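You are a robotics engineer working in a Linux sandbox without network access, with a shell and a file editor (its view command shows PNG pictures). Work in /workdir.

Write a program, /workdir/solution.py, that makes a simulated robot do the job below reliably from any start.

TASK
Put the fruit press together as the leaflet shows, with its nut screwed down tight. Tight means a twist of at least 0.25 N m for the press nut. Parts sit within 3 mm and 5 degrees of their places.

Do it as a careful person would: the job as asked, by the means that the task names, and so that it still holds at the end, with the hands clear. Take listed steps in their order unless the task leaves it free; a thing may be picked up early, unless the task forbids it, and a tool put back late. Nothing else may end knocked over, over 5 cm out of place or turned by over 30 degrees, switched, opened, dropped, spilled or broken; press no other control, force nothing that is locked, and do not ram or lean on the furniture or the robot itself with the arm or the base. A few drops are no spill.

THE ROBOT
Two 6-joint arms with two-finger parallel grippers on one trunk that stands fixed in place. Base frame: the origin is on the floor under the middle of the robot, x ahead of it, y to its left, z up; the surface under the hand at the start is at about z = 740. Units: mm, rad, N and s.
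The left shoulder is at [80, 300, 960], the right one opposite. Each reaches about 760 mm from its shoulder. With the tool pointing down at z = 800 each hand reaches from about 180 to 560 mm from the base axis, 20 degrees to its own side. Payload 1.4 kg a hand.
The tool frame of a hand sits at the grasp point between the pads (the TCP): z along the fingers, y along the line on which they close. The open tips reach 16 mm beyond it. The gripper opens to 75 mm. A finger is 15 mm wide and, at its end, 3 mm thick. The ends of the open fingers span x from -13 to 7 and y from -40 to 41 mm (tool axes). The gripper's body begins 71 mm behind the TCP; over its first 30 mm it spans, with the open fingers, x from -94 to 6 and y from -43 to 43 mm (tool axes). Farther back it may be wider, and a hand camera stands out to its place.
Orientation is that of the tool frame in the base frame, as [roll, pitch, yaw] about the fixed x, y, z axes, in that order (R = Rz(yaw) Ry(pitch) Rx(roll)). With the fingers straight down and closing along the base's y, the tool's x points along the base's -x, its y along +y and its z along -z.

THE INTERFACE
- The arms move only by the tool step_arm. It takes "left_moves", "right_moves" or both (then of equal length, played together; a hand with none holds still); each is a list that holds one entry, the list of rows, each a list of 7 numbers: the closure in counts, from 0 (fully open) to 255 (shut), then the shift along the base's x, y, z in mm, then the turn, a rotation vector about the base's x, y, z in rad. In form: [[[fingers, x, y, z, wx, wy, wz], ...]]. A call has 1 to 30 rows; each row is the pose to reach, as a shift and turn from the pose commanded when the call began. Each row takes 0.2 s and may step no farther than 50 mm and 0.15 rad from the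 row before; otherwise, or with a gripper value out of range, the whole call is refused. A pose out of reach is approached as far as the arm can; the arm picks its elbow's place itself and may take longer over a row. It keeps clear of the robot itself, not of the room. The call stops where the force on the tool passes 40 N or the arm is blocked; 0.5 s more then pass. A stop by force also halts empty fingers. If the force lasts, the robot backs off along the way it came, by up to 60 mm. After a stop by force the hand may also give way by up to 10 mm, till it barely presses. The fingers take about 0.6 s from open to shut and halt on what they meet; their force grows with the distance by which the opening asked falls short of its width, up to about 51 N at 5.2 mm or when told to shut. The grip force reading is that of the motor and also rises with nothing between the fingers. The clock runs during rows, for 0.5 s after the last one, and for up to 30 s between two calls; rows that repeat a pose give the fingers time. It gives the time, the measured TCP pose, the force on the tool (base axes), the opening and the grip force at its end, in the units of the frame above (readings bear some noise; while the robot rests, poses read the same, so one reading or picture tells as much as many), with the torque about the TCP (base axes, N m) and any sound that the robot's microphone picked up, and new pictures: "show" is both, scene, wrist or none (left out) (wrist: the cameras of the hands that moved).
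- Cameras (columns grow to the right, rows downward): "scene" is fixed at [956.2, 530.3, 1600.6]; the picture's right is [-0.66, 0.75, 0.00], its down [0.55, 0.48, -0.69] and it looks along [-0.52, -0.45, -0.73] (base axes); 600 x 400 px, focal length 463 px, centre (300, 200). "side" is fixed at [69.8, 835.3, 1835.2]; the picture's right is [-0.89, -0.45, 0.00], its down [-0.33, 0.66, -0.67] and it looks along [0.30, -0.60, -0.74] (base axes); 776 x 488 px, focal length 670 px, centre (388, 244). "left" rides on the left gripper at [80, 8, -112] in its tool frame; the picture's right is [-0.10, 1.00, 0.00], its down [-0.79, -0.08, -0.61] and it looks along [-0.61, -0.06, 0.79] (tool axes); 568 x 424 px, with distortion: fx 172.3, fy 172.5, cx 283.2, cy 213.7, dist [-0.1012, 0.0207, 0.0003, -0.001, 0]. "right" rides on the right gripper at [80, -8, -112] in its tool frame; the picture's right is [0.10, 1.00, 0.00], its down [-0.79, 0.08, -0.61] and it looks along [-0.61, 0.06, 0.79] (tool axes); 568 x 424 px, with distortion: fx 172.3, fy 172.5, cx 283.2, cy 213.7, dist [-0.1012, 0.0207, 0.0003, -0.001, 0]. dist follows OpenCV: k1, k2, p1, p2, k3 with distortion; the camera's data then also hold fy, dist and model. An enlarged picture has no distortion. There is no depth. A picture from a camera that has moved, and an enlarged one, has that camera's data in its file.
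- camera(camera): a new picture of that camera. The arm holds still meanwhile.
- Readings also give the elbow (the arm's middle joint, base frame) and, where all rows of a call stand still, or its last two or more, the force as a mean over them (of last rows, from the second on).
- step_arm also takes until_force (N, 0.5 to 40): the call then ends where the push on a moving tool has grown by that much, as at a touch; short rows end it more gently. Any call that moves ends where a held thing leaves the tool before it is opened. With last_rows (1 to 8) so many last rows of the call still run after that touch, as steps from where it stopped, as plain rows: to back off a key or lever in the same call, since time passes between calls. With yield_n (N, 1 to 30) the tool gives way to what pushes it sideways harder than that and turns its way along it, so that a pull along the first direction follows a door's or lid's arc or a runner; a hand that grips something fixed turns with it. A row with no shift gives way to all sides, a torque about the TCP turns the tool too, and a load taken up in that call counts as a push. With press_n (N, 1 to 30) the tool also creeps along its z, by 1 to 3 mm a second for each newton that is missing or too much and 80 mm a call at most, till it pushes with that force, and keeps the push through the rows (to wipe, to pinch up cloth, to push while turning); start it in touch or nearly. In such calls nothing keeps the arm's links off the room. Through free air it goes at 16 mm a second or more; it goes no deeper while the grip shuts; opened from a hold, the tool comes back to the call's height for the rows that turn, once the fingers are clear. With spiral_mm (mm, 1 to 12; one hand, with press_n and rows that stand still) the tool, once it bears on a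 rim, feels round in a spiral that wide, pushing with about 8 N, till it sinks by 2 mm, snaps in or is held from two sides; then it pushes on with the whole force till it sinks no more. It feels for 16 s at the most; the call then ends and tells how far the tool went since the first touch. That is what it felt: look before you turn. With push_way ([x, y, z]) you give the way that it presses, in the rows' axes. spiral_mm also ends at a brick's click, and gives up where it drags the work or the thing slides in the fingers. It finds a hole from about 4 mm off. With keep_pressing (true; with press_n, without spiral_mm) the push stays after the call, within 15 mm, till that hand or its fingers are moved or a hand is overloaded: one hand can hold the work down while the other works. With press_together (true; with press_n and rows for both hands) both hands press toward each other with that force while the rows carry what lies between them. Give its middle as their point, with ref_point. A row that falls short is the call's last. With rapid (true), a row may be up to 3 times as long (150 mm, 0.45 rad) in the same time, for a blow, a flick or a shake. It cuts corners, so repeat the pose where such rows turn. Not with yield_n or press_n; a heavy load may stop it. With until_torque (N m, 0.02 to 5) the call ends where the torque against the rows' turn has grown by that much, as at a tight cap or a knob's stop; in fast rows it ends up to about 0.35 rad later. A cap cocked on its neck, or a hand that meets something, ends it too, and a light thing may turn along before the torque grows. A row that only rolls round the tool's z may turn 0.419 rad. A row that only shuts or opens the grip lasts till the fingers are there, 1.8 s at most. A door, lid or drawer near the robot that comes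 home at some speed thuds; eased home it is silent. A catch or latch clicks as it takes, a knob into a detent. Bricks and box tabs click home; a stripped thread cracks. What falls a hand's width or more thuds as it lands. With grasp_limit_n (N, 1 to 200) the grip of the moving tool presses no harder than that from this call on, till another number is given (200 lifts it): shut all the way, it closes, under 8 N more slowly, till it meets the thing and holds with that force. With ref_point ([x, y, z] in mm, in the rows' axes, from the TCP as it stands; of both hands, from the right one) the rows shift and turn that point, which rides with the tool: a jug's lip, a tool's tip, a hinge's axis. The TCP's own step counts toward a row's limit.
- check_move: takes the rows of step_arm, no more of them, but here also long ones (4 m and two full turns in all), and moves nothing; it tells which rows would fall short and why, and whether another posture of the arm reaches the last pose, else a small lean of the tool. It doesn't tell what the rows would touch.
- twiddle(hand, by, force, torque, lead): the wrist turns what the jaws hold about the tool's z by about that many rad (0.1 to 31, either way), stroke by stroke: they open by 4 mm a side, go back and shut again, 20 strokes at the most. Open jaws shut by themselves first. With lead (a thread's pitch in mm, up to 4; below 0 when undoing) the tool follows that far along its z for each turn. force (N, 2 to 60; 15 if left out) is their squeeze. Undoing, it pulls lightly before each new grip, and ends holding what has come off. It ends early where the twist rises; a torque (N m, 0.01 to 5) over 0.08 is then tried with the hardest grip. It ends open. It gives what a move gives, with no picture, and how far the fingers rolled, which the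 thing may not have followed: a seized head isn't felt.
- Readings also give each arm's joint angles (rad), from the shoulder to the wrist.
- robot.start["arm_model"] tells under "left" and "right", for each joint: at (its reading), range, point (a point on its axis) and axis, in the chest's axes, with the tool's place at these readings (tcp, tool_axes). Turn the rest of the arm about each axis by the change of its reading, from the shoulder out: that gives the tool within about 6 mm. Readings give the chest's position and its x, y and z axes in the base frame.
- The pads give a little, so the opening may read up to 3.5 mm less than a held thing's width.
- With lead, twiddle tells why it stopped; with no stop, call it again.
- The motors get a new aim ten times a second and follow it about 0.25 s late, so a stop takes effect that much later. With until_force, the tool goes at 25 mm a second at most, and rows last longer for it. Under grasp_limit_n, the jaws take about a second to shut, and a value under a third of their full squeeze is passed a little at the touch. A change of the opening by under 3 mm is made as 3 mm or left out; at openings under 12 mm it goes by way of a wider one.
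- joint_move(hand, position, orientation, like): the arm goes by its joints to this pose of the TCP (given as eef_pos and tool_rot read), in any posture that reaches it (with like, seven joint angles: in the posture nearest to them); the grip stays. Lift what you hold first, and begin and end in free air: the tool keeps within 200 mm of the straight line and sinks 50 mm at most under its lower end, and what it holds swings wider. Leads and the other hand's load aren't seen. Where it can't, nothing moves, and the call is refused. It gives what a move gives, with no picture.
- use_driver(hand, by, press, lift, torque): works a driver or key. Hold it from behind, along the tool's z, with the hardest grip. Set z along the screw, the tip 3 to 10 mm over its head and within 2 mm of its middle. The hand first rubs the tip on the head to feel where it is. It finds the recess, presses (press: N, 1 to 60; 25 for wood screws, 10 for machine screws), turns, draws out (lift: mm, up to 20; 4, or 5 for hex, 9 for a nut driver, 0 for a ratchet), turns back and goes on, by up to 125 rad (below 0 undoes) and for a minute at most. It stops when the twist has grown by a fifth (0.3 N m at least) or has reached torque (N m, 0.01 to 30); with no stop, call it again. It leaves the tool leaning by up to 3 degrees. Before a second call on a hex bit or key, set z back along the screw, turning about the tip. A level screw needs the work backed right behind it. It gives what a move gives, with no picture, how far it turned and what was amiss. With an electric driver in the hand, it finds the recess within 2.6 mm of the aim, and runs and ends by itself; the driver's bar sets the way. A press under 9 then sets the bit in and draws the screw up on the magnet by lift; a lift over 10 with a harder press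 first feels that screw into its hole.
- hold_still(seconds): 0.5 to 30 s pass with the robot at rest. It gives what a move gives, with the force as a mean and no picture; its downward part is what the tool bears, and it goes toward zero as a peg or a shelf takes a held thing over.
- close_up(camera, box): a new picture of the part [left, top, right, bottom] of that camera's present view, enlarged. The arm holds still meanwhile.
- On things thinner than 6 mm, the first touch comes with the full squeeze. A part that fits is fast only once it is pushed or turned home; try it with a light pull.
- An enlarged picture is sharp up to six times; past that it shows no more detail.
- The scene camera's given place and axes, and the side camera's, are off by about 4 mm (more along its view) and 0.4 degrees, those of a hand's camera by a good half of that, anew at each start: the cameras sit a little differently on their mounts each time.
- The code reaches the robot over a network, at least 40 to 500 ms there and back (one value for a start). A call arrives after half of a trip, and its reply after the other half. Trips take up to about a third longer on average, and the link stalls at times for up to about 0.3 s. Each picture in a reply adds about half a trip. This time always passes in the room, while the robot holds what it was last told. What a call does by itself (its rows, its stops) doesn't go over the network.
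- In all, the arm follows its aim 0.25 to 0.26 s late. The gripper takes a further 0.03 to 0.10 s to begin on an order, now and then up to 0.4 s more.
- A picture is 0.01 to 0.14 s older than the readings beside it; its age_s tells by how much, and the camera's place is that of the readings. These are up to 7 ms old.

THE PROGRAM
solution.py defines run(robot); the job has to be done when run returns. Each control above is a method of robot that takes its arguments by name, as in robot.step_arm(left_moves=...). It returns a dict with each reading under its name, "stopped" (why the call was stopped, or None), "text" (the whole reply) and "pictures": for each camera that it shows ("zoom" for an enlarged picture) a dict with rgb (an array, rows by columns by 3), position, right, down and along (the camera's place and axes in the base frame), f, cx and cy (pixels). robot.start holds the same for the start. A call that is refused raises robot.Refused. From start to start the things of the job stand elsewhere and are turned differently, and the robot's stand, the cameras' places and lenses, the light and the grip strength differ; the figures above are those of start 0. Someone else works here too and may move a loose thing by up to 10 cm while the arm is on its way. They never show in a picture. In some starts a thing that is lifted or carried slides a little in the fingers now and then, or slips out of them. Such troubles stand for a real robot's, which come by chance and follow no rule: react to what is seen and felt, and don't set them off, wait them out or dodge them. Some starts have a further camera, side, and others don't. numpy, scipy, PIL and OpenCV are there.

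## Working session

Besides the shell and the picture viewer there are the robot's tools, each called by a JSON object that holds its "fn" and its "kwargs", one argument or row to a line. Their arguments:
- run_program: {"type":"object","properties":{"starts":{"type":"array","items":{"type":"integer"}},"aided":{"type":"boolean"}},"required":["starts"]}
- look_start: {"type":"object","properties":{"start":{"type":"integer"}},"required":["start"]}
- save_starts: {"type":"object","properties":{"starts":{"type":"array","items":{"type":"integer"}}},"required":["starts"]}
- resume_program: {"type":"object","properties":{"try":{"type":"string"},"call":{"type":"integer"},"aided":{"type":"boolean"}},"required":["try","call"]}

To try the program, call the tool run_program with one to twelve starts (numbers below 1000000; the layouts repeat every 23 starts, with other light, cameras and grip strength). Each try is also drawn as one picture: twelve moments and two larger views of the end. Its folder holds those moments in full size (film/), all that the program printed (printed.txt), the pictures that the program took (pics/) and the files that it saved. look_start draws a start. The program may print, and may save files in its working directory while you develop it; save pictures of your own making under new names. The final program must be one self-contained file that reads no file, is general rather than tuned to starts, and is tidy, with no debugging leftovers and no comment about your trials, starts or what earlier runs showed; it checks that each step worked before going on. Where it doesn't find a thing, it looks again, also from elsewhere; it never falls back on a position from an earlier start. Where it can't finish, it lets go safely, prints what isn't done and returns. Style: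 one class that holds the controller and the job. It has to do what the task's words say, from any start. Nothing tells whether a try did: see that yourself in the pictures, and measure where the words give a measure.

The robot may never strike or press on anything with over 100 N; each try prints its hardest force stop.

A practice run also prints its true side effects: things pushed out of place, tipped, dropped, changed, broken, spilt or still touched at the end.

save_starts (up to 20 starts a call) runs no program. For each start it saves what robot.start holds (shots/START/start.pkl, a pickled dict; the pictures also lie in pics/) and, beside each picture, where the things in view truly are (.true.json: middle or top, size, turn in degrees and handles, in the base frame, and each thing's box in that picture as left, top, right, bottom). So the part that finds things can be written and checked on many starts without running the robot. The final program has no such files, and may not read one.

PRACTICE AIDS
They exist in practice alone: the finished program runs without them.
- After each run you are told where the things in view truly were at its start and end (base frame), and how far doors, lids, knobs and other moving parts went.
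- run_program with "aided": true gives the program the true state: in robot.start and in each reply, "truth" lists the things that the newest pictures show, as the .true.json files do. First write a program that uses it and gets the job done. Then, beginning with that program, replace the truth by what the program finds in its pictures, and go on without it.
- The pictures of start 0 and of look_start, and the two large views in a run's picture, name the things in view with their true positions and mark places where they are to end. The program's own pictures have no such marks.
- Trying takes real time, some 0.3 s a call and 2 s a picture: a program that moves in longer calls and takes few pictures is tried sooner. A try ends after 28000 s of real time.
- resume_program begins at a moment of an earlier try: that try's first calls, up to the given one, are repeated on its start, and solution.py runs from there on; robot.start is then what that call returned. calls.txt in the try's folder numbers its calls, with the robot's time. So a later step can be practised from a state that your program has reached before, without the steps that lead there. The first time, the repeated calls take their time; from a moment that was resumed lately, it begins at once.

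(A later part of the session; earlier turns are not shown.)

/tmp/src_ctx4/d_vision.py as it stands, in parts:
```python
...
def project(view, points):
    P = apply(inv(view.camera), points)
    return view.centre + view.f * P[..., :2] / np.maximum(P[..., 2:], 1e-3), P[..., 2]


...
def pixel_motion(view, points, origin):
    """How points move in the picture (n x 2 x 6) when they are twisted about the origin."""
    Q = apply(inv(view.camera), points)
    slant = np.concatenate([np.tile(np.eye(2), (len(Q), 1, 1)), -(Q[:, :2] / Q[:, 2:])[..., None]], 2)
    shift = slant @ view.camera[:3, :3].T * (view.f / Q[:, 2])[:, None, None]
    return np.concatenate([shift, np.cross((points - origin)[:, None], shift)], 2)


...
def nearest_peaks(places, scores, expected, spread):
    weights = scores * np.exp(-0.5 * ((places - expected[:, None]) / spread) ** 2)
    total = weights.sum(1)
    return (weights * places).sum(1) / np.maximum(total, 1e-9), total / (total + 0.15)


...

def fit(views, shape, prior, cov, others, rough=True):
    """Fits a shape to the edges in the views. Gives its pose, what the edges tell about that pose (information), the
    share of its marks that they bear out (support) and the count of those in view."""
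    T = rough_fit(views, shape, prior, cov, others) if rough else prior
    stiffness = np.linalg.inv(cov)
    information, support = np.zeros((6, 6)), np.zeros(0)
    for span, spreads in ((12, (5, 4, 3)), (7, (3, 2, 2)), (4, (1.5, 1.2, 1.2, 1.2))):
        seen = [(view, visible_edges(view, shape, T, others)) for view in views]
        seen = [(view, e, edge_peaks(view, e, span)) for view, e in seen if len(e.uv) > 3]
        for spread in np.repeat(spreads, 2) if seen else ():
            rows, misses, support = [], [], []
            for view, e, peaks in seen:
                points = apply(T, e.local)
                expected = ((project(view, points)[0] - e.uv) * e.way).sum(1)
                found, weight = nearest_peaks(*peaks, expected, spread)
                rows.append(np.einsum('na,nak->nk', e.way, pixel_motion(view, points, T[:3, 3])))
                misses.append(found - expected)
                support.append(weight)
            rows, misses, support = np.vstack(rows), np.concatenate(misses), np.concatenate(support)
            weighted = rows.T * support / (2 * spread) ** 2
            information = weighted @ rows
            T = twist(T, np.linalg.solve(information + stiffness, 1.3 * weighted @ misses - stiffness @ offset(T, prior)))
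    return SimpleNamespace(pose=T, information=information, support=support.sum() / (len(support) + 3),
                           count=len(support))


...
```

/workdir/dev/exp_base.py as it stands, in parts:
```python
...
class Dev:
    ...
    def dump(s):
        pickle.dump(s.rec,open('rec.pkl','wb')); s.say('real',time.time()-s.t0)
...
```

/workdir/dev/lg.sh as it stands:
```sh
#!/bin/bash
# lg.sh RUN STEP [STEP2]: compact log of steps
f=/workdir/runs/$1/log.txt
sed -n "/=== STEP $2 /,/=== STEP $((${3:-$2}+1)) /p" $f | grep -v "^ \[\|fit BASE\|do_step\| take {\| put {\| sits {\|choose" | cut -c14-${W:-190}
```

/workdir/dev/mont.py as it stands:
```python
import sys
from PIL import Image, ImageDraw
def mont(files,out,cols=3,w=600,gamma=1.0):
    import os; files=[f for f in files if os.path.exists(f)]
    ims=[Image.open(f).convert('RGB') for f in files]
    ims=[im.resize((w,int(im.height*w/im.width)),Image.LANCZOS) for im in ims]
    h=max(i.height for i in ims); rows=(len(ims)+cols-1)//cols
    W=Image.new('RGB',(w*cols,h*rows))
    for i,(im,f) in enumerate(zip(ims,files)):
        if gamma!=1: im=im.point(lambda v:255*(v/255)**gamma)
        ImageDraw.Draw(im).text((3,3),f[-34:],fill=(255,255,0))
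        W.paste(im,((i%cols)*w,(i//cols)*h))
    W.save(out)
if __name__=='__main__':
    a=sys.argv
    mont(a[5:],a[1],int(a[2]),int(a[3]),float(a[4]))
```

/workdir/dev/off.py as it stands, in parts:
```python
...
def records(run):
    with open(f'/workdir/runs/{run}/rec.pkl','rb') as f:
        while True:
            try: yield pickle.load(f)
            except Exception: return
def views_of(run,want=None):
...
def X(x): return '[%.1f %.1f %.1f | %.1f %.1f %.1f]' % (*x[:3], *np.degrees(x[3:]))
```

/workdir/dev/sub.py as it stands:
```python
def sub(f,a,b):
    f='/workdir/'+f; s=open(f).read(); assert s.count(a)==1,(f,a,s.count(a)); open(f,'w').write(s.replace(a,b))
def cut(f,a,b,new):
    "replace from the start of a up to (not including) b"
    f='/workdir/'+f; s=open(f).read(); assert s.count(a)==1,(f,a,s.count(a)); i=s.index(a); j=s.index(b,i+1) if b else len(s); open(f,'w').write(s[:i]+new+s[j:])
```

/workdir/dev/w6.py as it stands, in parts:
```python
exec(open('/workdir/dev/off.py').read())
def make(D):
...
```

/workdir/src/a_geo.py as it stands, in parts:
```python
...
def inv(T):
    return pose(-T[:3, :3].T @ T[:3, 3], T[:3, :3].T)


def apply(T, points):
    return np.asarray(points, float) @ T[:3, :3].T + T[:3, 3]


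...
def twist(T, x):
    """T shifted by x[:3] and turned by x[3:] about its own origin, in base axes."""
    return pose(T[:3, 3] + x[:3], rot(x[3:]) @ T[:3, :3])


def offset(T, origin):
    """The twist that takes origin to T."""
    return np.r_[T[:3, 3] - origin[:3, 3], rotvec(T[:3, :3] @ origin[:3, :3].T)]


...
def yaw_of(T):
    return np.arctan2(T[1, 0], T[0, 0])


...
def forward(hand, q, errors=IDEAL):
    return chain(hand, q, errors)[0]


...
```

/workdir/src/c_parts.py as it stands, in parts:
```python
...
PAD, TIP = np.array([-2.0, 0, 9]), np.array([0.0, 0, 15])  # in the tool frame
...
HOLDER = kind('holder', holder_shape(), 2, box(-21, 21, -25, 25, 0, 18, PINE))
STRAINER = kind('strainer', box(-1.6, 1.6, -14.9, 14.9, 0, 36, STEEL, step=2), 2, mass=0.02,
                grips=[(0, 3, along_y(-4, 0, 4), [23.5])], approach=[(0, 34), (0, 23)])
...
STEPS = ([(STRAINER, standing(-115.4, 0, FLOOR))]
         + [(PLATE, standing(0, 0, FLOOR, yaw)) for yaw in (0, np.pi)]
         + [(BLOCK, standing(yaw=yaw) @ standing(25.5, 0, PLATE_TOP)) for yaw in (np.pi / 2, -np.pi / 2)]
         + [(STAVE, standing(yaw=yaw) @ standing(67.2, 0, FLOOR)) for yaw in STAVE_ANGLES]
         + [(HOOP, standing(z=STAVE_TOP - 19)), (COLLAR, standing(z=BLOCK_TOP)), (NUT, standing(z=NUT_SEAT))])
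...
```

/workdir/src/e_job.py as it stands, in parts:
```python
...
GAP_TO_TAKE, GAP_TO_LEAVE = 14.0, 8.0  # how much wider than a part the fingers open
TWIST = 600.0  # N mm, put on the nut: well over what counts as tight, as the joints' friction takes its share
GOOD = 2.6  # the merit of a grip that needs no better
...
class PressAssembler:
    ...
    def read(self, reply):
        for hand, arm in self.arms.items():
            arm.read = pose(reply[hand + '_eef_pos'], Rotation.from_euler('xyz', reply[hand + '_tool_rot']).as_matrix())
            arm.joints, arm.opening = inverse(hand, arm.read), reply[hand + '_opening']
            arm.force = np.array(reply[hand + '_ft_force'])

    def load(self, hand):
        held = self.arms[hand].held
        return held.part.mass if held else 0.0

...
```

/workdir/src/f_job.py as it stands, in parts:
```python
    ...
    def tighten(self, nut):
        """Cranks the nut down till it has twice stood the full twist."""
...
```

```bash
cd /workdir && nproc && free -g | head -2
sed -i 's/^TWIST = 600.0/TWIST = 750.0/' src/e_job.py
for r in 009_start0 009_start12 009_start1; do echo $r; awk '/=== STEP/{printf "\n%s %s:", $4,$5; next} /jiggle/{printf " J"} /lower /{printf " L"} /TROUBLE/{printf " T"} /examine_hold/{printf " e"} /sits/{printf " s"}' runs/$r/log.txt | tr '\n' '|'; echo; done; W=200 dev/lg.sh 009_start1 6 | head -90
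```

```text
2
               total        used        free      shared  buff/cache   available
Mem:               3           0           3           0           0           3
009_start0
|STEP 0: e L s|STEP 1: e L s|STEP 2: e L e L J s|STEP 3: e L s|STEP 4: e L s|STEP 5: e L s|STEP 6: e L s|STEP 7: e L J s|STEP 8: e L s|STEP 9: e L s|STEP 10: e L s|STEP 11: e L s|STEP 12: e L s|STEP 13: e L s|STEP 14: e L s|STEP 15: T e L J J J J s e L J J J e L J J J e L J J J T T
009_start12
|STEP 0: e L s|STEP 1: e L s|STEP 2: e L s|STEP 3: e L s|STEP 4: e L s|STEP 5: e L J s|STEP 6: e L J s|STEP 7: e L s|STEP 8: e L J s|STEP 9: e L J s|STEP 10: e L s|STEP 11: e L s|STEP 12: e L s|STEP 13: e L s|STEP 14: e L J s|STEP 15: e L J J J J e L J J J J e L J J J T T
009_start1
|STEP 0: e L s|STEP 1: e L s|STEP 2: e L J J J e L J J J e L e L s|STEP 3: e L s|STEP 4: e L s|STEP 5: e L J s|STEP 6: e L J J J e L J J J e L J J J T T
 === STEP 6 after call 200
   -> {thing=stave[491.9 -406.6 748.0 y89.3 t0.0] hand=right merit=3.72 start=[491.9 -406.6 748.0 y89.3 t0.0] end=[63.9 -20.8 46.1 y162.0 t0.0] shifts=[[ 0.  0. 36.]
   travel right [490.1 -406.5 879.9 y179.3 t135.0]
    park left
     . call 201 l 26 miss [0.64 0.6  0.61] F [2.1 1.3 0.9] open 18.9
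    . call 202 r 15 miss [-0.75  0.84 -1.82] F [0.6 0.1 0.8] open 24.3
   fit STAVE (v49) sup 0.62 n 101 [-3.7 -0.5 0.2 | 0.0 -0.1 0.9] [488.2 -407.1 748.2 y90.1 t0.1] TRUE-EST [-3.13  1.1  -0.17] yaw -91.0 tilt 0
   . call 204 r 1 miss [0.33 0.7  1.42] F [ 1.2 -0.8  1.5] open 24.3
   . call 205 r 4 miss [-0.88  0.31 -2.17] F [0.5 0.4 1.3] open 24.3
   . call 207 r 4 miss [-0.09 -0.77  0.57] F [-0.7  0.3 -1.9] open 9.0
   travel right [590.5 -72.4 914.5 y-108.0 t135.5]
    . call 208 r 23 miss [-1.17  0.99 -1.03] F [-3.5 -0.8 -1. ] open 9.0
   examine_hold right
    fit STAVE (v50 v51) sup 0.75 n 75 [-0.7 -4.1 2.0 | -3.0 0.7 0.3] [589.8 -72.6 824.0 y162.3 t3.2] TRUE-EST [-6.45  1.87 -4.88] yaw -18.0 tilt 1
   . call 211 r 2 miss [ 0.76 -0.8   1.07] F [5.9 1.5 0.9] open 9.0
   . call 212 r 1 miss [ 1.52 -0.58  0.9 ] F [3.3 0.4 3. ] open 9.0
   . call 213 r 1 miss [ 0.9 -0.2  0.6] F [-2.2  0.3  0.5] open 9.0
   lower right [591.5 -69.4 786.1 y162.0 t0.0] 24.00
    . call 214 r 3 miss [ 3.46  4.01 10.52] F [-4.5 -0.2  2.5] open 9.0
    jiggle right [590.2 -73.1 898.0 y-108.7 t132.4] 3
     . call 215 r 17 miss [1.96 2.02 2.08] F [-2.4 -0.3  2.1] open 9.0
    jiggle right [590.2 -73.1 898.1 y-108.7 t132.4] 6
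     . call 216 r 17 miss [1.49 0.97 0.68] F [-0.6 -0.9  6.5] open 9.0
    jiggle right [590.2 -73.1 896.7 y-108.7 t132.4] 9
     . call 217 r 17 miss [1.22 0.41 0.88] F [-1.8 -1.1  9.5] open 9.0
    -> False
   . call 218 r 1 miss [0.41 1.57 3.67] F [-5.6 -0.5 -0.9] open 9.0
   examine_hold right
    fit STAVE (v52 v53) sup 0.74 n 80 [0.4 1.9 -1.2 | 0.7 -0.1 0.5] [592.4 -65.9 819.1 y162.7 t1.3] TRUE-EST [-7.33  0.09 -3.12] yaw -18.0 tilt 3
   . call 221 r 1 miss [-0.75 -1.75 -2.71] F [ 4.8  0.4 -0.3] open 9.0
   . call 222 r 1 miss [-0.83 -0.48 -1.18] F [-4.4 -1.7 -0.6] open 9.0
   . call 223 r 1 miss [ 0.01 -1.81 -0.26] F [6.2 0.4 0.4] open 9.0
   . call 224 r 1 miss [-0.79 -0.73 -1.49] F [ 2.9 -1.2  2.9] open 9.0
   . call 225 r 1 miss [-0.86 -0.76 -1.59] F [-1.5 -0.7  0.8] open 9.0
   . call 226 r 1 miss [-1.21 -0.36 -0.9 ] F [ 0.4 -0.8 -0.4] open 9.0
   . call 227 r 1 miss [-0.18 -2.51 -1.82] F [-5.7 -0.7 -0.8] open 9.0
   . call 228 r 1 miss [0.72 0.95 2.3 ] F [ 0.1 -0.4 -0.7] open 9.0
   lower right [591.5 -69.4 786.1 y162.0 t0.0] 24.00
    . call 229 r 3 miss [ 4.27  0.9  10.09] F [-4.6 -1.8  2.1] open 9.0
    jiggle right [589.8 -73.9 898.8 y-109.0 t133.1] 3
     . call 230 r 17 miss [2.3  2.29 1.77] F [-3.8 -1.4  1.3] open 9.0
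    jiggle right [589.8 -73.9 898.6 y-109.0 t133.1] 6
     . call 231 r 17 miss [2.32 1.06 1.08] F [-1.5 -0.5  5.9] open 9.0
    jiggle right [589.8 -73.9 897.7 y-109.0 t133.1] 9
     . call 232 r 17 miss [1.9  0.88 1.  ] F [ 1.3  0.3 10.6] open 9.0
    -> False
   . call 233 r 1 miss [-2.68  2.48 -3.43] F [-2.6 -1.6 -1.9] open 9.0
   examine_hold right
    fit STAVE (v54 v55) sup 0.74 n 81 [-0.4 -0.3 0.2 | -0.7 0.4 0.4] [589.2 -67.5 813.7 y162.7 t1.1] TRUE-EST [-7.06  0.15 -3.74] yaw -18.0 tilt 2
   . call 236 r 1 miss [1.16 2.11 3.28] F [3.4 1.3 0.1] open 9.0
   . call 237 r 1 miss [0.51 1.1  0.71] F [4.2 0.6 0.2] open 9.0
   . call 238 r 1 miss [1.43 2.65 0.63] F [-0.9 -1.3  0.7] open 9.0
   . call 239 r 1 miss [2.2  1.23 0.93] F [-0.4  0.5 -0.8] open 9.0
   . call 240 r 1 miss [1.75 1.35 1.24] F [ 4.1  1.8 -1. ] open 9.0
   . call 241 r 1 miss [1.73 0.93 0.62] F [3.5 0.8 1.8] open 9.0
   . call 242 r 1 miss [0.81 3.18 1.  ] F [ 0.3  0.6 -0.6] open 9.0
   . call 243 r 1 miss [0.51 0.66 0.24] F [-4.6 -1.4 -0.6] open 9.0
   lower right [591.5 -69.4 786.1 y162.0 t0.0] 24.00
    . call 244 r 3 miss [ 3.63  2.75 10.9 ] F [ 2.7 -0.1  3.3] open 9.0
    jiggle right [589.5 -74.8 899.4 y-109.1 t132.3] 3
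     . call 245 r 17 miss [0.93 0.2  1.33] F [-0.9  0.1  3.1] open 9.0
    jiggle right [589.5 -74.8 898.7 y-109.1 t132.3] 6
     . call 246 r 17 miss [ 0.36 -0.36  0.36] F [-3.6 -1.3  5.5] open 9.0
    jiggle right [589.5 -74.8 897.1 y-109.1 t132.3] 9
     . call 247 r 17 miss [-0.01 -1.19  1.39] F [-0.7 -1.1  9. ] open 9.0
    -> False
   . call 248 r 1 miss [-4.11 -1.85 -0.6 ] F [-1.7 -0.5 -1.7] open 9.0
   TROUBLE the stave does not go into its place
  recover
   TROUBLE still holding
 Traceback (most recent call last):
plan)
^^^^^
ion.py", line 1503, in outer
inner(self, *a, **kw)
~~~~~^^^^^^^^^^^^^^^^
ion.py", line 1354, in put
timeError(f'the {plan.thing.part.name} does not go into its place')
 the stave does not go into its place

ng of the above exception, another exception occurred:

st recent call last):
ion.py", line 1567, in run
n(job)
~^^^^^
ion.py", line 1560, in _main
ble()
~~~^^
ion.py", line 1409, in assemble
```

```bash
cd /workdir/runs/009_start1/fits; python /workdir/dev/mont.py /workdir/pics/m013.png 2 700 1.0 050_STAVE.jpg 051_STAVE.jpg 054_STAVE.jpg 055_STAVE.jpg
```

```text
(no output)
```

View /workdir/pics/m013.png

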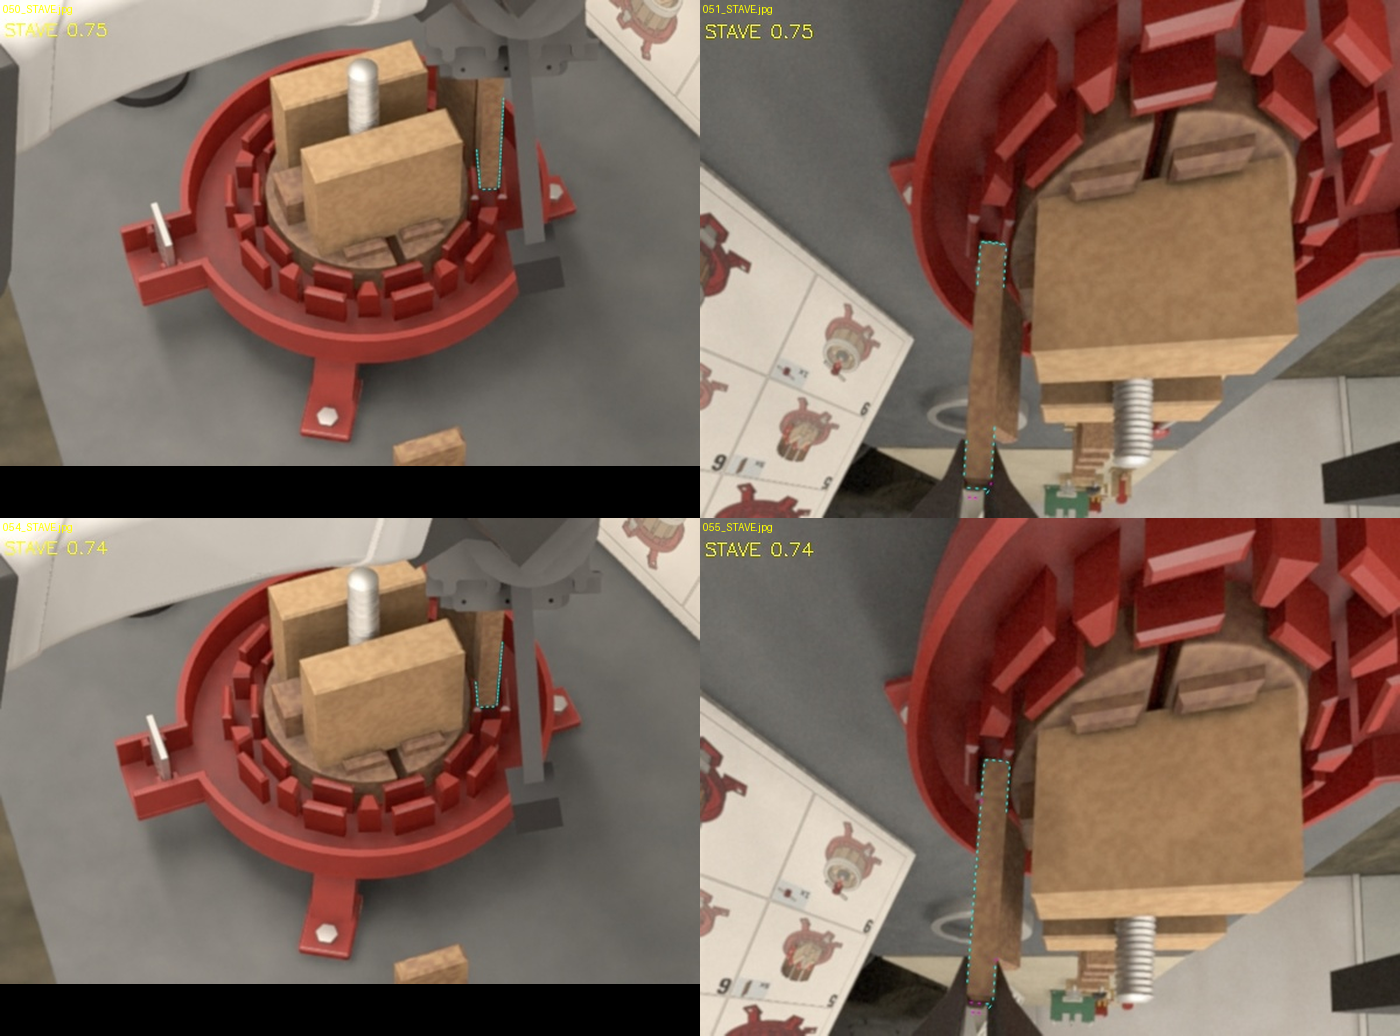

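```bash
cd /workdir && cat > dev/y1.py <<'E'
exec(open('/workdir/dev/off.py').read())
cases=[]
for run in ('009_start0','009_start12','009_start1'):
    R=list(records(run)); V=views_of(run); last=None; first=None; lastfit=None
    for i,r in enumerate(R):
        if r[0]=='fit' and r[1] in ('STAVE','STRAINER','PLATE','BLOCK') and len(r[2])==2:
            if last is not None and last[9]>0:
                first=first or r; lastfit=r
        if r[0]=='move':
            if first and len(r[3])==1 and r[9]==0 and last[9]>0:
                hand=last[1]; Tend=forward(hand,last[4]); name=first[1]
                base=[T for n,T in lastfit[5] if n=='BASE'][0]
                views=[]
                for n,cam in first[2]:
                    v=V[n]; v.camera=cam; views.append(v)
                # tool at the fit: from the hand camera
                T0=views[1].arms[hand][1]
                cam0=[x for x in R if x[0]=='view' and x[1]==views[1].number][0][4]
                part=globals()[name]
                target=min((base@pl for p,pl in STEPS if p is part),key=lambda T:np.linalg.norm((T-first[6])[:2,3])+abs(yaw_of(inv(T)@first[6]))*(name=='PLATE')*20)
                # motion of the tool between the fit and the end
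                j=R.index(first) if False else [k for k,x in enumerate(R) if x is first][0]
                nxt=[x for x in R[j:] if x[0]=='move'][0]
                Tfit=forward(hand,nxt[2])
                cases.append(dict(run=run,name=name,views=views,prior=first[3],cov=first[4],others=first[5],old=first[6],Tfit=Tfit,Tend=Tend,target=target))
                first=None
            last=r
for c in cases:
    for v in c['views']: v.raw=None; v.rgb=v.rgb.astype(np.float16)
pickle.dump(cases,open('/tmp/cases.pkl','wb'))
def err(c,T): 
    E=c['Tend']@inv(c['Tfit'])@T
    return apply(inv(c['target']),E[:3,3])
for c in cases: print(c['run'],c['name'],c['views'][1].number,'prior',err(c,c['prior']),'fit',err(c,c['old']))
E
python dev/y1.py
```

```text
009_start0 STRAINER 17 prior [-1.02 -1.52 -0.21] fit [-1.42  0.16  2.8 ]
009_start0 PLATE 22 prior [ 0.75  0.21 -1.19] fit [ 0.23  0.71 -0.91]
009_start0 PLATE 29 prior [-0.11  0.67  0.21] fit [-0.12  0.64  0.46]
009_start0 BLOCK 34 prior [ 2.22 -5.69  1.18] fit [ 1.58 -1.6  -0.18]
009_start0 BLOCK 39 prior [-1.32  1.56 -0.61] fit [-0.23  1.44 -0.38]
009_start0 STAVE 44 prior [-1.4   1.4   0.18] fit [-1.45 -1.42 -0.94]
009_start0 STAVE 49 prior [ 0.97 -1.99  0.32] fit [ 0.96 -1.   -1.35]
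009_start0 STAVE 54 prior [0.09 0.15 1.59] fit [-0.22  0.32  0.74]
009_start0 STAVE 59 prior [-0.1  -1.53  1.1 ] fit [ 0.03 -0.4  -0.7 ]
009_start0 STAVE 64 prior [-0.33 -0.3   3.55] fit [-0.29 -0.12  2.21]
009_start0 STAVE 69 prior [0.57 0.46 1.56] fit [ 0.46 -0.15  0.23]
009_start0 STAVE 74 prior [0.72 1.02 3.62] fit [1.8  0.27 1.03]
009_start0 STAVE 79 prior [-0.85 -1.08  1.07] fit [-0.47 -0.87  0.12]
009_start0 STAVE 84 prior [-0.34  0.21  1.44] fit [-0.87 -0.02  2.88]
009_start0 STAVE 89 prior [0.56 0.37 3.51] fit [1.15 0.35 1.45]
009_start12 STRAINER 17 prior [ 0.03 -3.2  -1.46] fit [-0.68 -0.38  0.69]
009_start12 PLATE 22 prior [ 0.69 -0.17 -0.78] fit [ 0.08 -0.08 -0.76]
009_start12 PLATE 27 prior [-0.59 -2.27  2.88] fit [-0.52 -1.7   2.71]
009_start12 BLOCK 32 prior [-0.46  2.61 -0.11] fit [-0.51 -0.63 -1.01]
009_start12 BLOCK 37 prior [-1.56  1.    1.72] fit [-1.29  0.87  2.94]
009_start12 STAVE 42 prior [-0.73  0.16  0.84] fit [-0.51  1.73  1.88]
009_start12 STAVE 47 prior [-1.53 -1.39 -0.47] fit [-0.76 -1.07 -0.38]
009_start12 STAVE 52 prior [ 0.48 -0.26 -0.11] fit [ 0.55  0.   -0.33]
009_start12 STAVE 57 prior [-0.72 -0.14  0.83] fit [-0.7   0.04 -0.04]
009_start12 STAVE 62 prior [-0.57 -0.24  1.27] fit [-0.14 -1.    0.86]
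009_start12 STAVE 67 prior [0.55 1.51 1.57] fit [ 0.5  -0.04  0.91]
009_start12 STAVE 72 prior [-0.33  1.07  1.1 ] fit [-0.06  1.11  0.02]
009_start12 STAVE 77 prior [ 0.7  -0.22  1.64] fit [0.34 0.25 0.06]
009_start12 STAVE 82 prior [ 0.18 -1.12  0.18] fit [-0.22 -0.81  1.24]
009_start12 STAVE 87 prior [0.01 1.34 3.3 ] fit [-0.11  0.12  2.  ]
009_start1 STRAINER 17 prior [-1.13 -3.41 -0.57] fit [-1.58 -1.1   1.61]
009_start1 PLATE 22 prior [ 1.97 -1.86 -0.21] fit [ 1.37 -1.19 -0.16]
009_start1 PLATE 31 prior [-1.06  1.51 -0.97] fit [-0.31  1.37 -0.1 ]
009_start1 BLOCK 36 prior [ 0.28 -1.14 -0.51] fit [ 1.08  0.21 -0.79]
009_start1 BLOCK 41 prior [ 1.97 -1.88  0.14] fit [ 1.71  1.04 -1.75]
009_start1 STAVE 46 prior [0.13 1.07 0.51] fit [-0.43 -0.03 -0.03]
```

```bash
cd /workdir && python - <<'E'
exec(open('/workdir/dev/sub.py').read())
D='src/d_vision.py'
cut(D,"            rows, misses, support = [], [], []\n","    return SimpleNamespace(pose=T, information","""            information, pull, support = np.zeros((6, 6)), np.zeros(6), []
            for view, e, peaks in seen:
                points = apply(T, e.local)
                expected = ((project(view, points)[0] - e.uv) * e.way).sum(1)
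                found, weight = nearest_peaks(*peaks, expected, spread)
                rows = np.einsum('na,nak->nk', e.way, pixel_motion(view, points, T[:3, 3]))
                weighted = discounted(rows, np.column_stack([e.way, np.ones(len(rows))]), weight / (2 * spread) ** 2)
                information, pull = information + weighted @ rows, pull + weighted @ (found - expected)
                support.append(weight)
            support = np.concatenate(support)
            T = twist(T, np.linalg.solve(information + stiffness, 1.3 * pull - stiffness @ offset(T, prior)))
""")
sub(D,"def fit(views,",'''BIAS = np.array([0.3, 0.3, 0.5])


def discounted(rows, biases, weights):
    """The weighted rows of a fit, less what a small shift or swelling of all edges in a picture would explain."""
    weighted, common = rows.T * weights, biases.T * weights
    return weighted - weighted @ biases @ np.linalg.solve(common @ biases + np.diag(BIAS ** -2.0), common)


def fit(views,''')
E
cat > dev/y2.py <<'E'
exec(open('/workdir/dev/off.py').read())
cases=pickle.load(open('/tmp/cases.pkl','rb'))
for c in cases:
    for v in c['views']: v.rgb=v.rgb.astype(np.float32)
# the failing one
R=list(records('009_start1')); V=views_of('009_start1',(50,51))
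r=[x for x in R if x[0]=='fit' and x[1]=='STAVE' and x[2][0][0]==50][0]
for n,cam in r[2]: V[n].camera=cam
bad=dict(name='STAVE',views=[V[50],V[51]],prior=r[3],cov=r[4],others=r[5],old=r[6],Tfit=V[51].arms['right'][1])
def err(c,T): 
    E=c['Tend']@inv(c['Tfit'])@T
    return apply(inv(c['target']),E[:3,3])
def go(c,s):
    T=c['Tfit']; hold=inv(T)@c['prior']
    lever=np.eye(6); lever[:3,3:]=np.cross(hold[:3,3]-PAD,np.eye(3))
    spread=np.kron(np.eye(2),T[:3,:3])@lever*s
    return fit(c['views'],globals()[c['name']].shape,c['prior'],spread@spread.T,[(globals()[n].shape,T) for n,T in c['others']])
for b in ([.01,.01,.01],[.3,.3,.5],[.6,.6,.8]):
  BIAS[:]=b
  for s in ([2.5,.8,2.5,.02,.06,.02],[1.3,.6,1.3,.012,.02,.02],[6,1,6,.02,.15,.02]):
    F=[go(c,np.array(s)) for c in cases]; E=np.array([err(c,f.pose) for c,f in zip(cases,F)]); st=np.array([c['name']=='STAVE' for c in cases])
    f=go(bad,np.array(s))
    print(b,s,'stave rms',np.sqrt((E[st]**2).mean(0)),'max',np.abs(E[st]).max(0),'other',np.sqrt((E[~st]**2).mean(0)),np.abs(E[~st]).max(0),'sup %.3f'%np.mean([x.support for x in F]),'bad',X(offset(f.pose,bad['prior'])),'%.2f'%f.support,flush=True)
E
timeout 560 python dev/y2.py
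```

```text
[0.01, 0.01, 0.01] [2.5, 0.8, 2.5, 0.02, 0.06, 0.02] stave rms [0.72 1.22 1.21] max [1.8  4.48 2.9 ] other [1.03 0.99 1.52] [1.7  1.7  3.11] sup 0.678 bad [-0.7 -4.0 1.9 | -2.9 0.7 0.3] 0.75
[0.01, 0.01, 0.01] [1.3, 0.6, 1.3, 0.012, 0.02, 0.02] stave rms [0.68 0.71 1.26] max [1.74 1.73 2.86] other [1.13 1.35 1.11] [1.98 2.52 2.73] sup 0.674 bad [0.7 -0.2 -1.2 | -0.1 -0.4 0.3] 0.76
[0.01, 0.01, 0.01] [6, 1, 6, 0.02, 0.15, 0.02] stave rms [0.75 3.08 1.72] max [ 1.73 13.2   5.5 ] other [1.01 3.16 1.19] [ 1.58 11.35  2.72] sup 0.674 bad [-0.9 -4.4 2.1 | -3.8 0.9 0.3] 0.75
[0.3, 0.3, 0.5] [2.5, 0.8, 2.5, 0.02, 0.06, 0.02] stave rms [0.71 1.15 1.24] max [1.76 4.16 3.06] other [1.04 0.98 1.49] [1.69 1.72 3.22] sup 0.676 bad [-0.3 -2.9 1.2 | -2.0 0.3 0.3] 0.74
[0.3, 0.3, 0.5] [1.3, 0.6, 1.3, 0.012, 0.02, 0.02] stave rms [0.67 0.68 1.29] max [1.69 1.78 2.89] other [1.15 1.36 1.07] [1.97 2.65 2.69] sup 0.674 bad [0.7 -0.1 -1.2 | -0.1 -0.4 0.2] 0.76
[0.3, 0.3, 0.5] [6, 1, 6, 0.02, 0.15, 0.02] stave rms [0.71 3.03 1.67] max [ 1.69 13.15  4.95] other [1.02 3.12 1.2 ] [ 1.59 11.21  2.66] sup 0.672 bad [-0.8 -4.2 2.0 | -3.5 0.8 0.3] 0.75
[0.6, 0.6, 0.8] [2.5, 0.8, 2.5, 0.02, 0.06, 0.02] stave rms [0.71 1.21 1.25] max [1.71 4.59 3.07] other [1.03 1.01 1.3 ] [1.61 1.73 2.66] sup 0.674 bad [0.2 -1.6 0.2 | -1.0 -0.0 0.2] 0.74
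[0.6, 0.6, 0.8] [1.3, 0.6, 1.3, 0.012, 0.02, 0.02] stave rms [0.68 0.64 1.32] max [1.65 1.7  2.86] other [1.15 1.43 1.04] [1.95 2.71 2.69] sup 0.671 bad [0.8 -0.1 -1.2 | -0.1 -0.4 0.2] 0.76
[0.6, 0.6, 0.8] [6, 1, 6, 0.02, 0.15, 0.02] stave rms [0.67 3.01 1.64] max [ 1.68 13.13  4.76] other [1.02 3.12 1.22] [ 1.59 11.22  2.67] sup 0.671 bad [-0.7 -4.2 2.1 | -3.3 0.7 0.3] 0.75
```

```bash
cd /workdir && cp /tmp/src_ctx4/d_vision.py src/d_vision.py && cat dev/v5.py dev/w4.py; ls shots/11 shots/11/pics; python - <<'E'
import json,numpy as np
for s in range(20):
    t=json.load(open(f'/workdir/shots/{s}/pics/000_scene.true.json'))
    t=t if isinstance(t,list) else t.get('things',t)
    out=[]
    for x in t:
        if x['name']!='oak stave':
            c=x['centre']; d=min(np.hypot(c[0]-60,c[1]-y) for y in (300,-300)); y=300*np.sign(c[1]); b=np.degrees(np.arctan2(c[1]-y,c[0]-60))
            if d>560: out.append('%s d%.0f rel%.0f'%(x['name'],d,(x['yaw']-b+90)%180-90))
    print(s,out)
E
```

```text
exec(open('/workdir/dev/off.py').read())
# offline dry run of the planner on surveyed layouts
def dry(J,s,verbose):
    B=J.base.pose; have=[t.part for t in J.things]; out=[]
    if not any(p is NUT for p in have): J.add(NUT,B@standing(-125,400,0,1.57))
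    if not any(p is STRAINER for p in have): J.add(HOLDER,B@standing(-120,230,0,.2)); J.add(STRAINER,B@standing(-120,230,8,.2))
    for n,(part,place) in enumerate(STEPS):
        for k in range(3):
            t=time.time()
            try: plan=J.choose(part,[p for o,p in STEPS[n:] if o is part])
            except Exception as e: out.append(f'\n   {n} {part.name} FAIL {e} {time.time()-t:.0f}s\n'); [x for x in J.things if x.part is part and not x.placed][0].placed=True; break
            G=plan.tool; lean=np.degrees(np.arctan2(-G[2,0],-G[2,2]))
            out.append(f'{part.name[:3]}{"" if plan.final else "*"}:{plan.hand[0]}{plan.merit:.1f}/{lean:.0f}/{plan.width}'+(f'({time.time()-t:.0f}s)' if time.time()-t>3 else ''))
            if verbose: print(n,out[-1],P(plan.start),P(B@plan.end),apply(G,PAD),time.time()-t)
            plan.thing.pose=B@plan.end; J.working=plan.hand
            if plan.final: plan.thing.placed=True; break
    print(s,' '.join(out),flush=True)
if __name__=='__main__':
  for s in sys.argv[1].split(','): dry(job_of('008_start'+s),s,len(sys.argv)>2)
exec(open('/workdir/dev/off.py').read())
def explore(B,part,place,obst,grips,gap=8,leans=range(-70,81,5),top=4):
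    for hand in SIDE:
      for closing,width,places,heights in grips:
        rows=[]
        for yaw,lean,xy,h in product((closing-np.pi/2,closing+np.pi/2),np.radians(leans),places,heights):
            R=tool_turn(yaw,lean); rows.append((pose(np.r_[xy-(R@PAD)[:2],h-(FINGERTIP@R.T)[:,2].min()],R),np.degrees(yaw),np.degrees(lean),xy,h))
        G=np.array([r[0] for r in rows]); best=[]
        for S in likes(B@place,part.fits):
            stops=[shifted(S@G,s) for s in [np.zeros(3),*(part.approach@(B@place)[:3,:3].T)]]
            spare=np.min([room(inverse(hand,T)) for T in stops],0); balls=gripper_balls(width+gap)
            ok=np.nonzero(spare>0.0)[0]
            if not len(ok): continue
            clear=np.min([clearance(placed_balls(T[ok],balls),balls[:,3],obst,8) for T in stops],0)
            best+=[(min(spare[i]/0.2,1)+1.5*min(c/5,1),spare[i],c,np.degrees(yaw_of(S)),*rows[i][1:]) for i,c in zip(ok,clear)]
        best.sort(key=lambda r:-r[0])
        for b in best[:top]: print(' ',hand,width,'score %.2f spare %.2f clear %.1f part-yaw %.0f yaw %.0f lean %.0f'%b[:6],b[6],b[7])
if __name__=='__main__':
  for xy in ((571,-2),(565,-40),(520,-50)):
    B=standing(*xy,740); obst=[(BASE.solid,B)]; print(xy,'PLATE')
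    explore(B,PLATE,STEPS[1][1],obst,[(np.pi/2,24,[(x,0) for x in (22,28,33,38,44)],[25,29,33]),(0,34,[(33,y) for y in (-10,-5,0,5,10)],[25,29,33]),(np.pi/2,7,[(x,s*42.6) for x in (10,16,22) for s in (1,-1)],[23])],top=3)
shots/11:
pics
start.pkl

shots/11/pics:
000_left.json
000_left.png
000_left.true.json
000_right.json
000_right.png
000_right.true.json
000_scene.json
000_scene.png
000_scene.true.json
000_side.json
000_side.png
000_side.true.json
0 ['steel hoop d585 rel-83', 'press block d563 rel89', 'press block d567 rel-69']
1 ['steel hoop d624 rel-81']
2 ['steel hoop d615 rel89', 'press block d697 rel70', 'press block d592 rel70']
3 ['steel hoop d627 rel-84', 'press block d581 rel64']
4 ['steel hoop d591 rel-86', 'press block d588 rel-72', 'press block d562 rel-81']
5 ['half plate d635 rel-17', 'press block d644 rel-70']
6 ['steel hoop d701 rel83', 'press block d635 rel-88', 'press block d638 rel-81']
7 ['steel hoop d693 rel-82', 'press block d634 rel-77', 'press block d625 rel-74']
8 ['steel hoop d694 rel81', 'press block d572 rel65', 'press block d612 rel89']
9 ['steel hoop d577 rel-69', 'press block d567 rel-81']
10 ['steel hoop d642 rel-77', 'press block d599 rel61']
11 ['press block d673 rel-7']
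12 ['steel hoop d600 rel82', 'press block d594 rel83', 'press block d585 rel-89']
13 ['steel hoop d679 rel-61', 'press block d574 rel44']
14 ['steel hoop d672 rel-85', 'press block d619 rel70', 'press block d616 rel84']
15 ['steel hoop d680 rel83', 'press block d579 rel79']
16 ['steel hoop d651 rel-64', 'press block d581 rel75']
17 ['steel hoop d632 rel-69']
18 ['steel hoop d621 rel-66', 'press block d580 rel72', 'press block d591 rel-83']
19 ['steel hoop d653 rel-82', 'press block d566 rel76']
```

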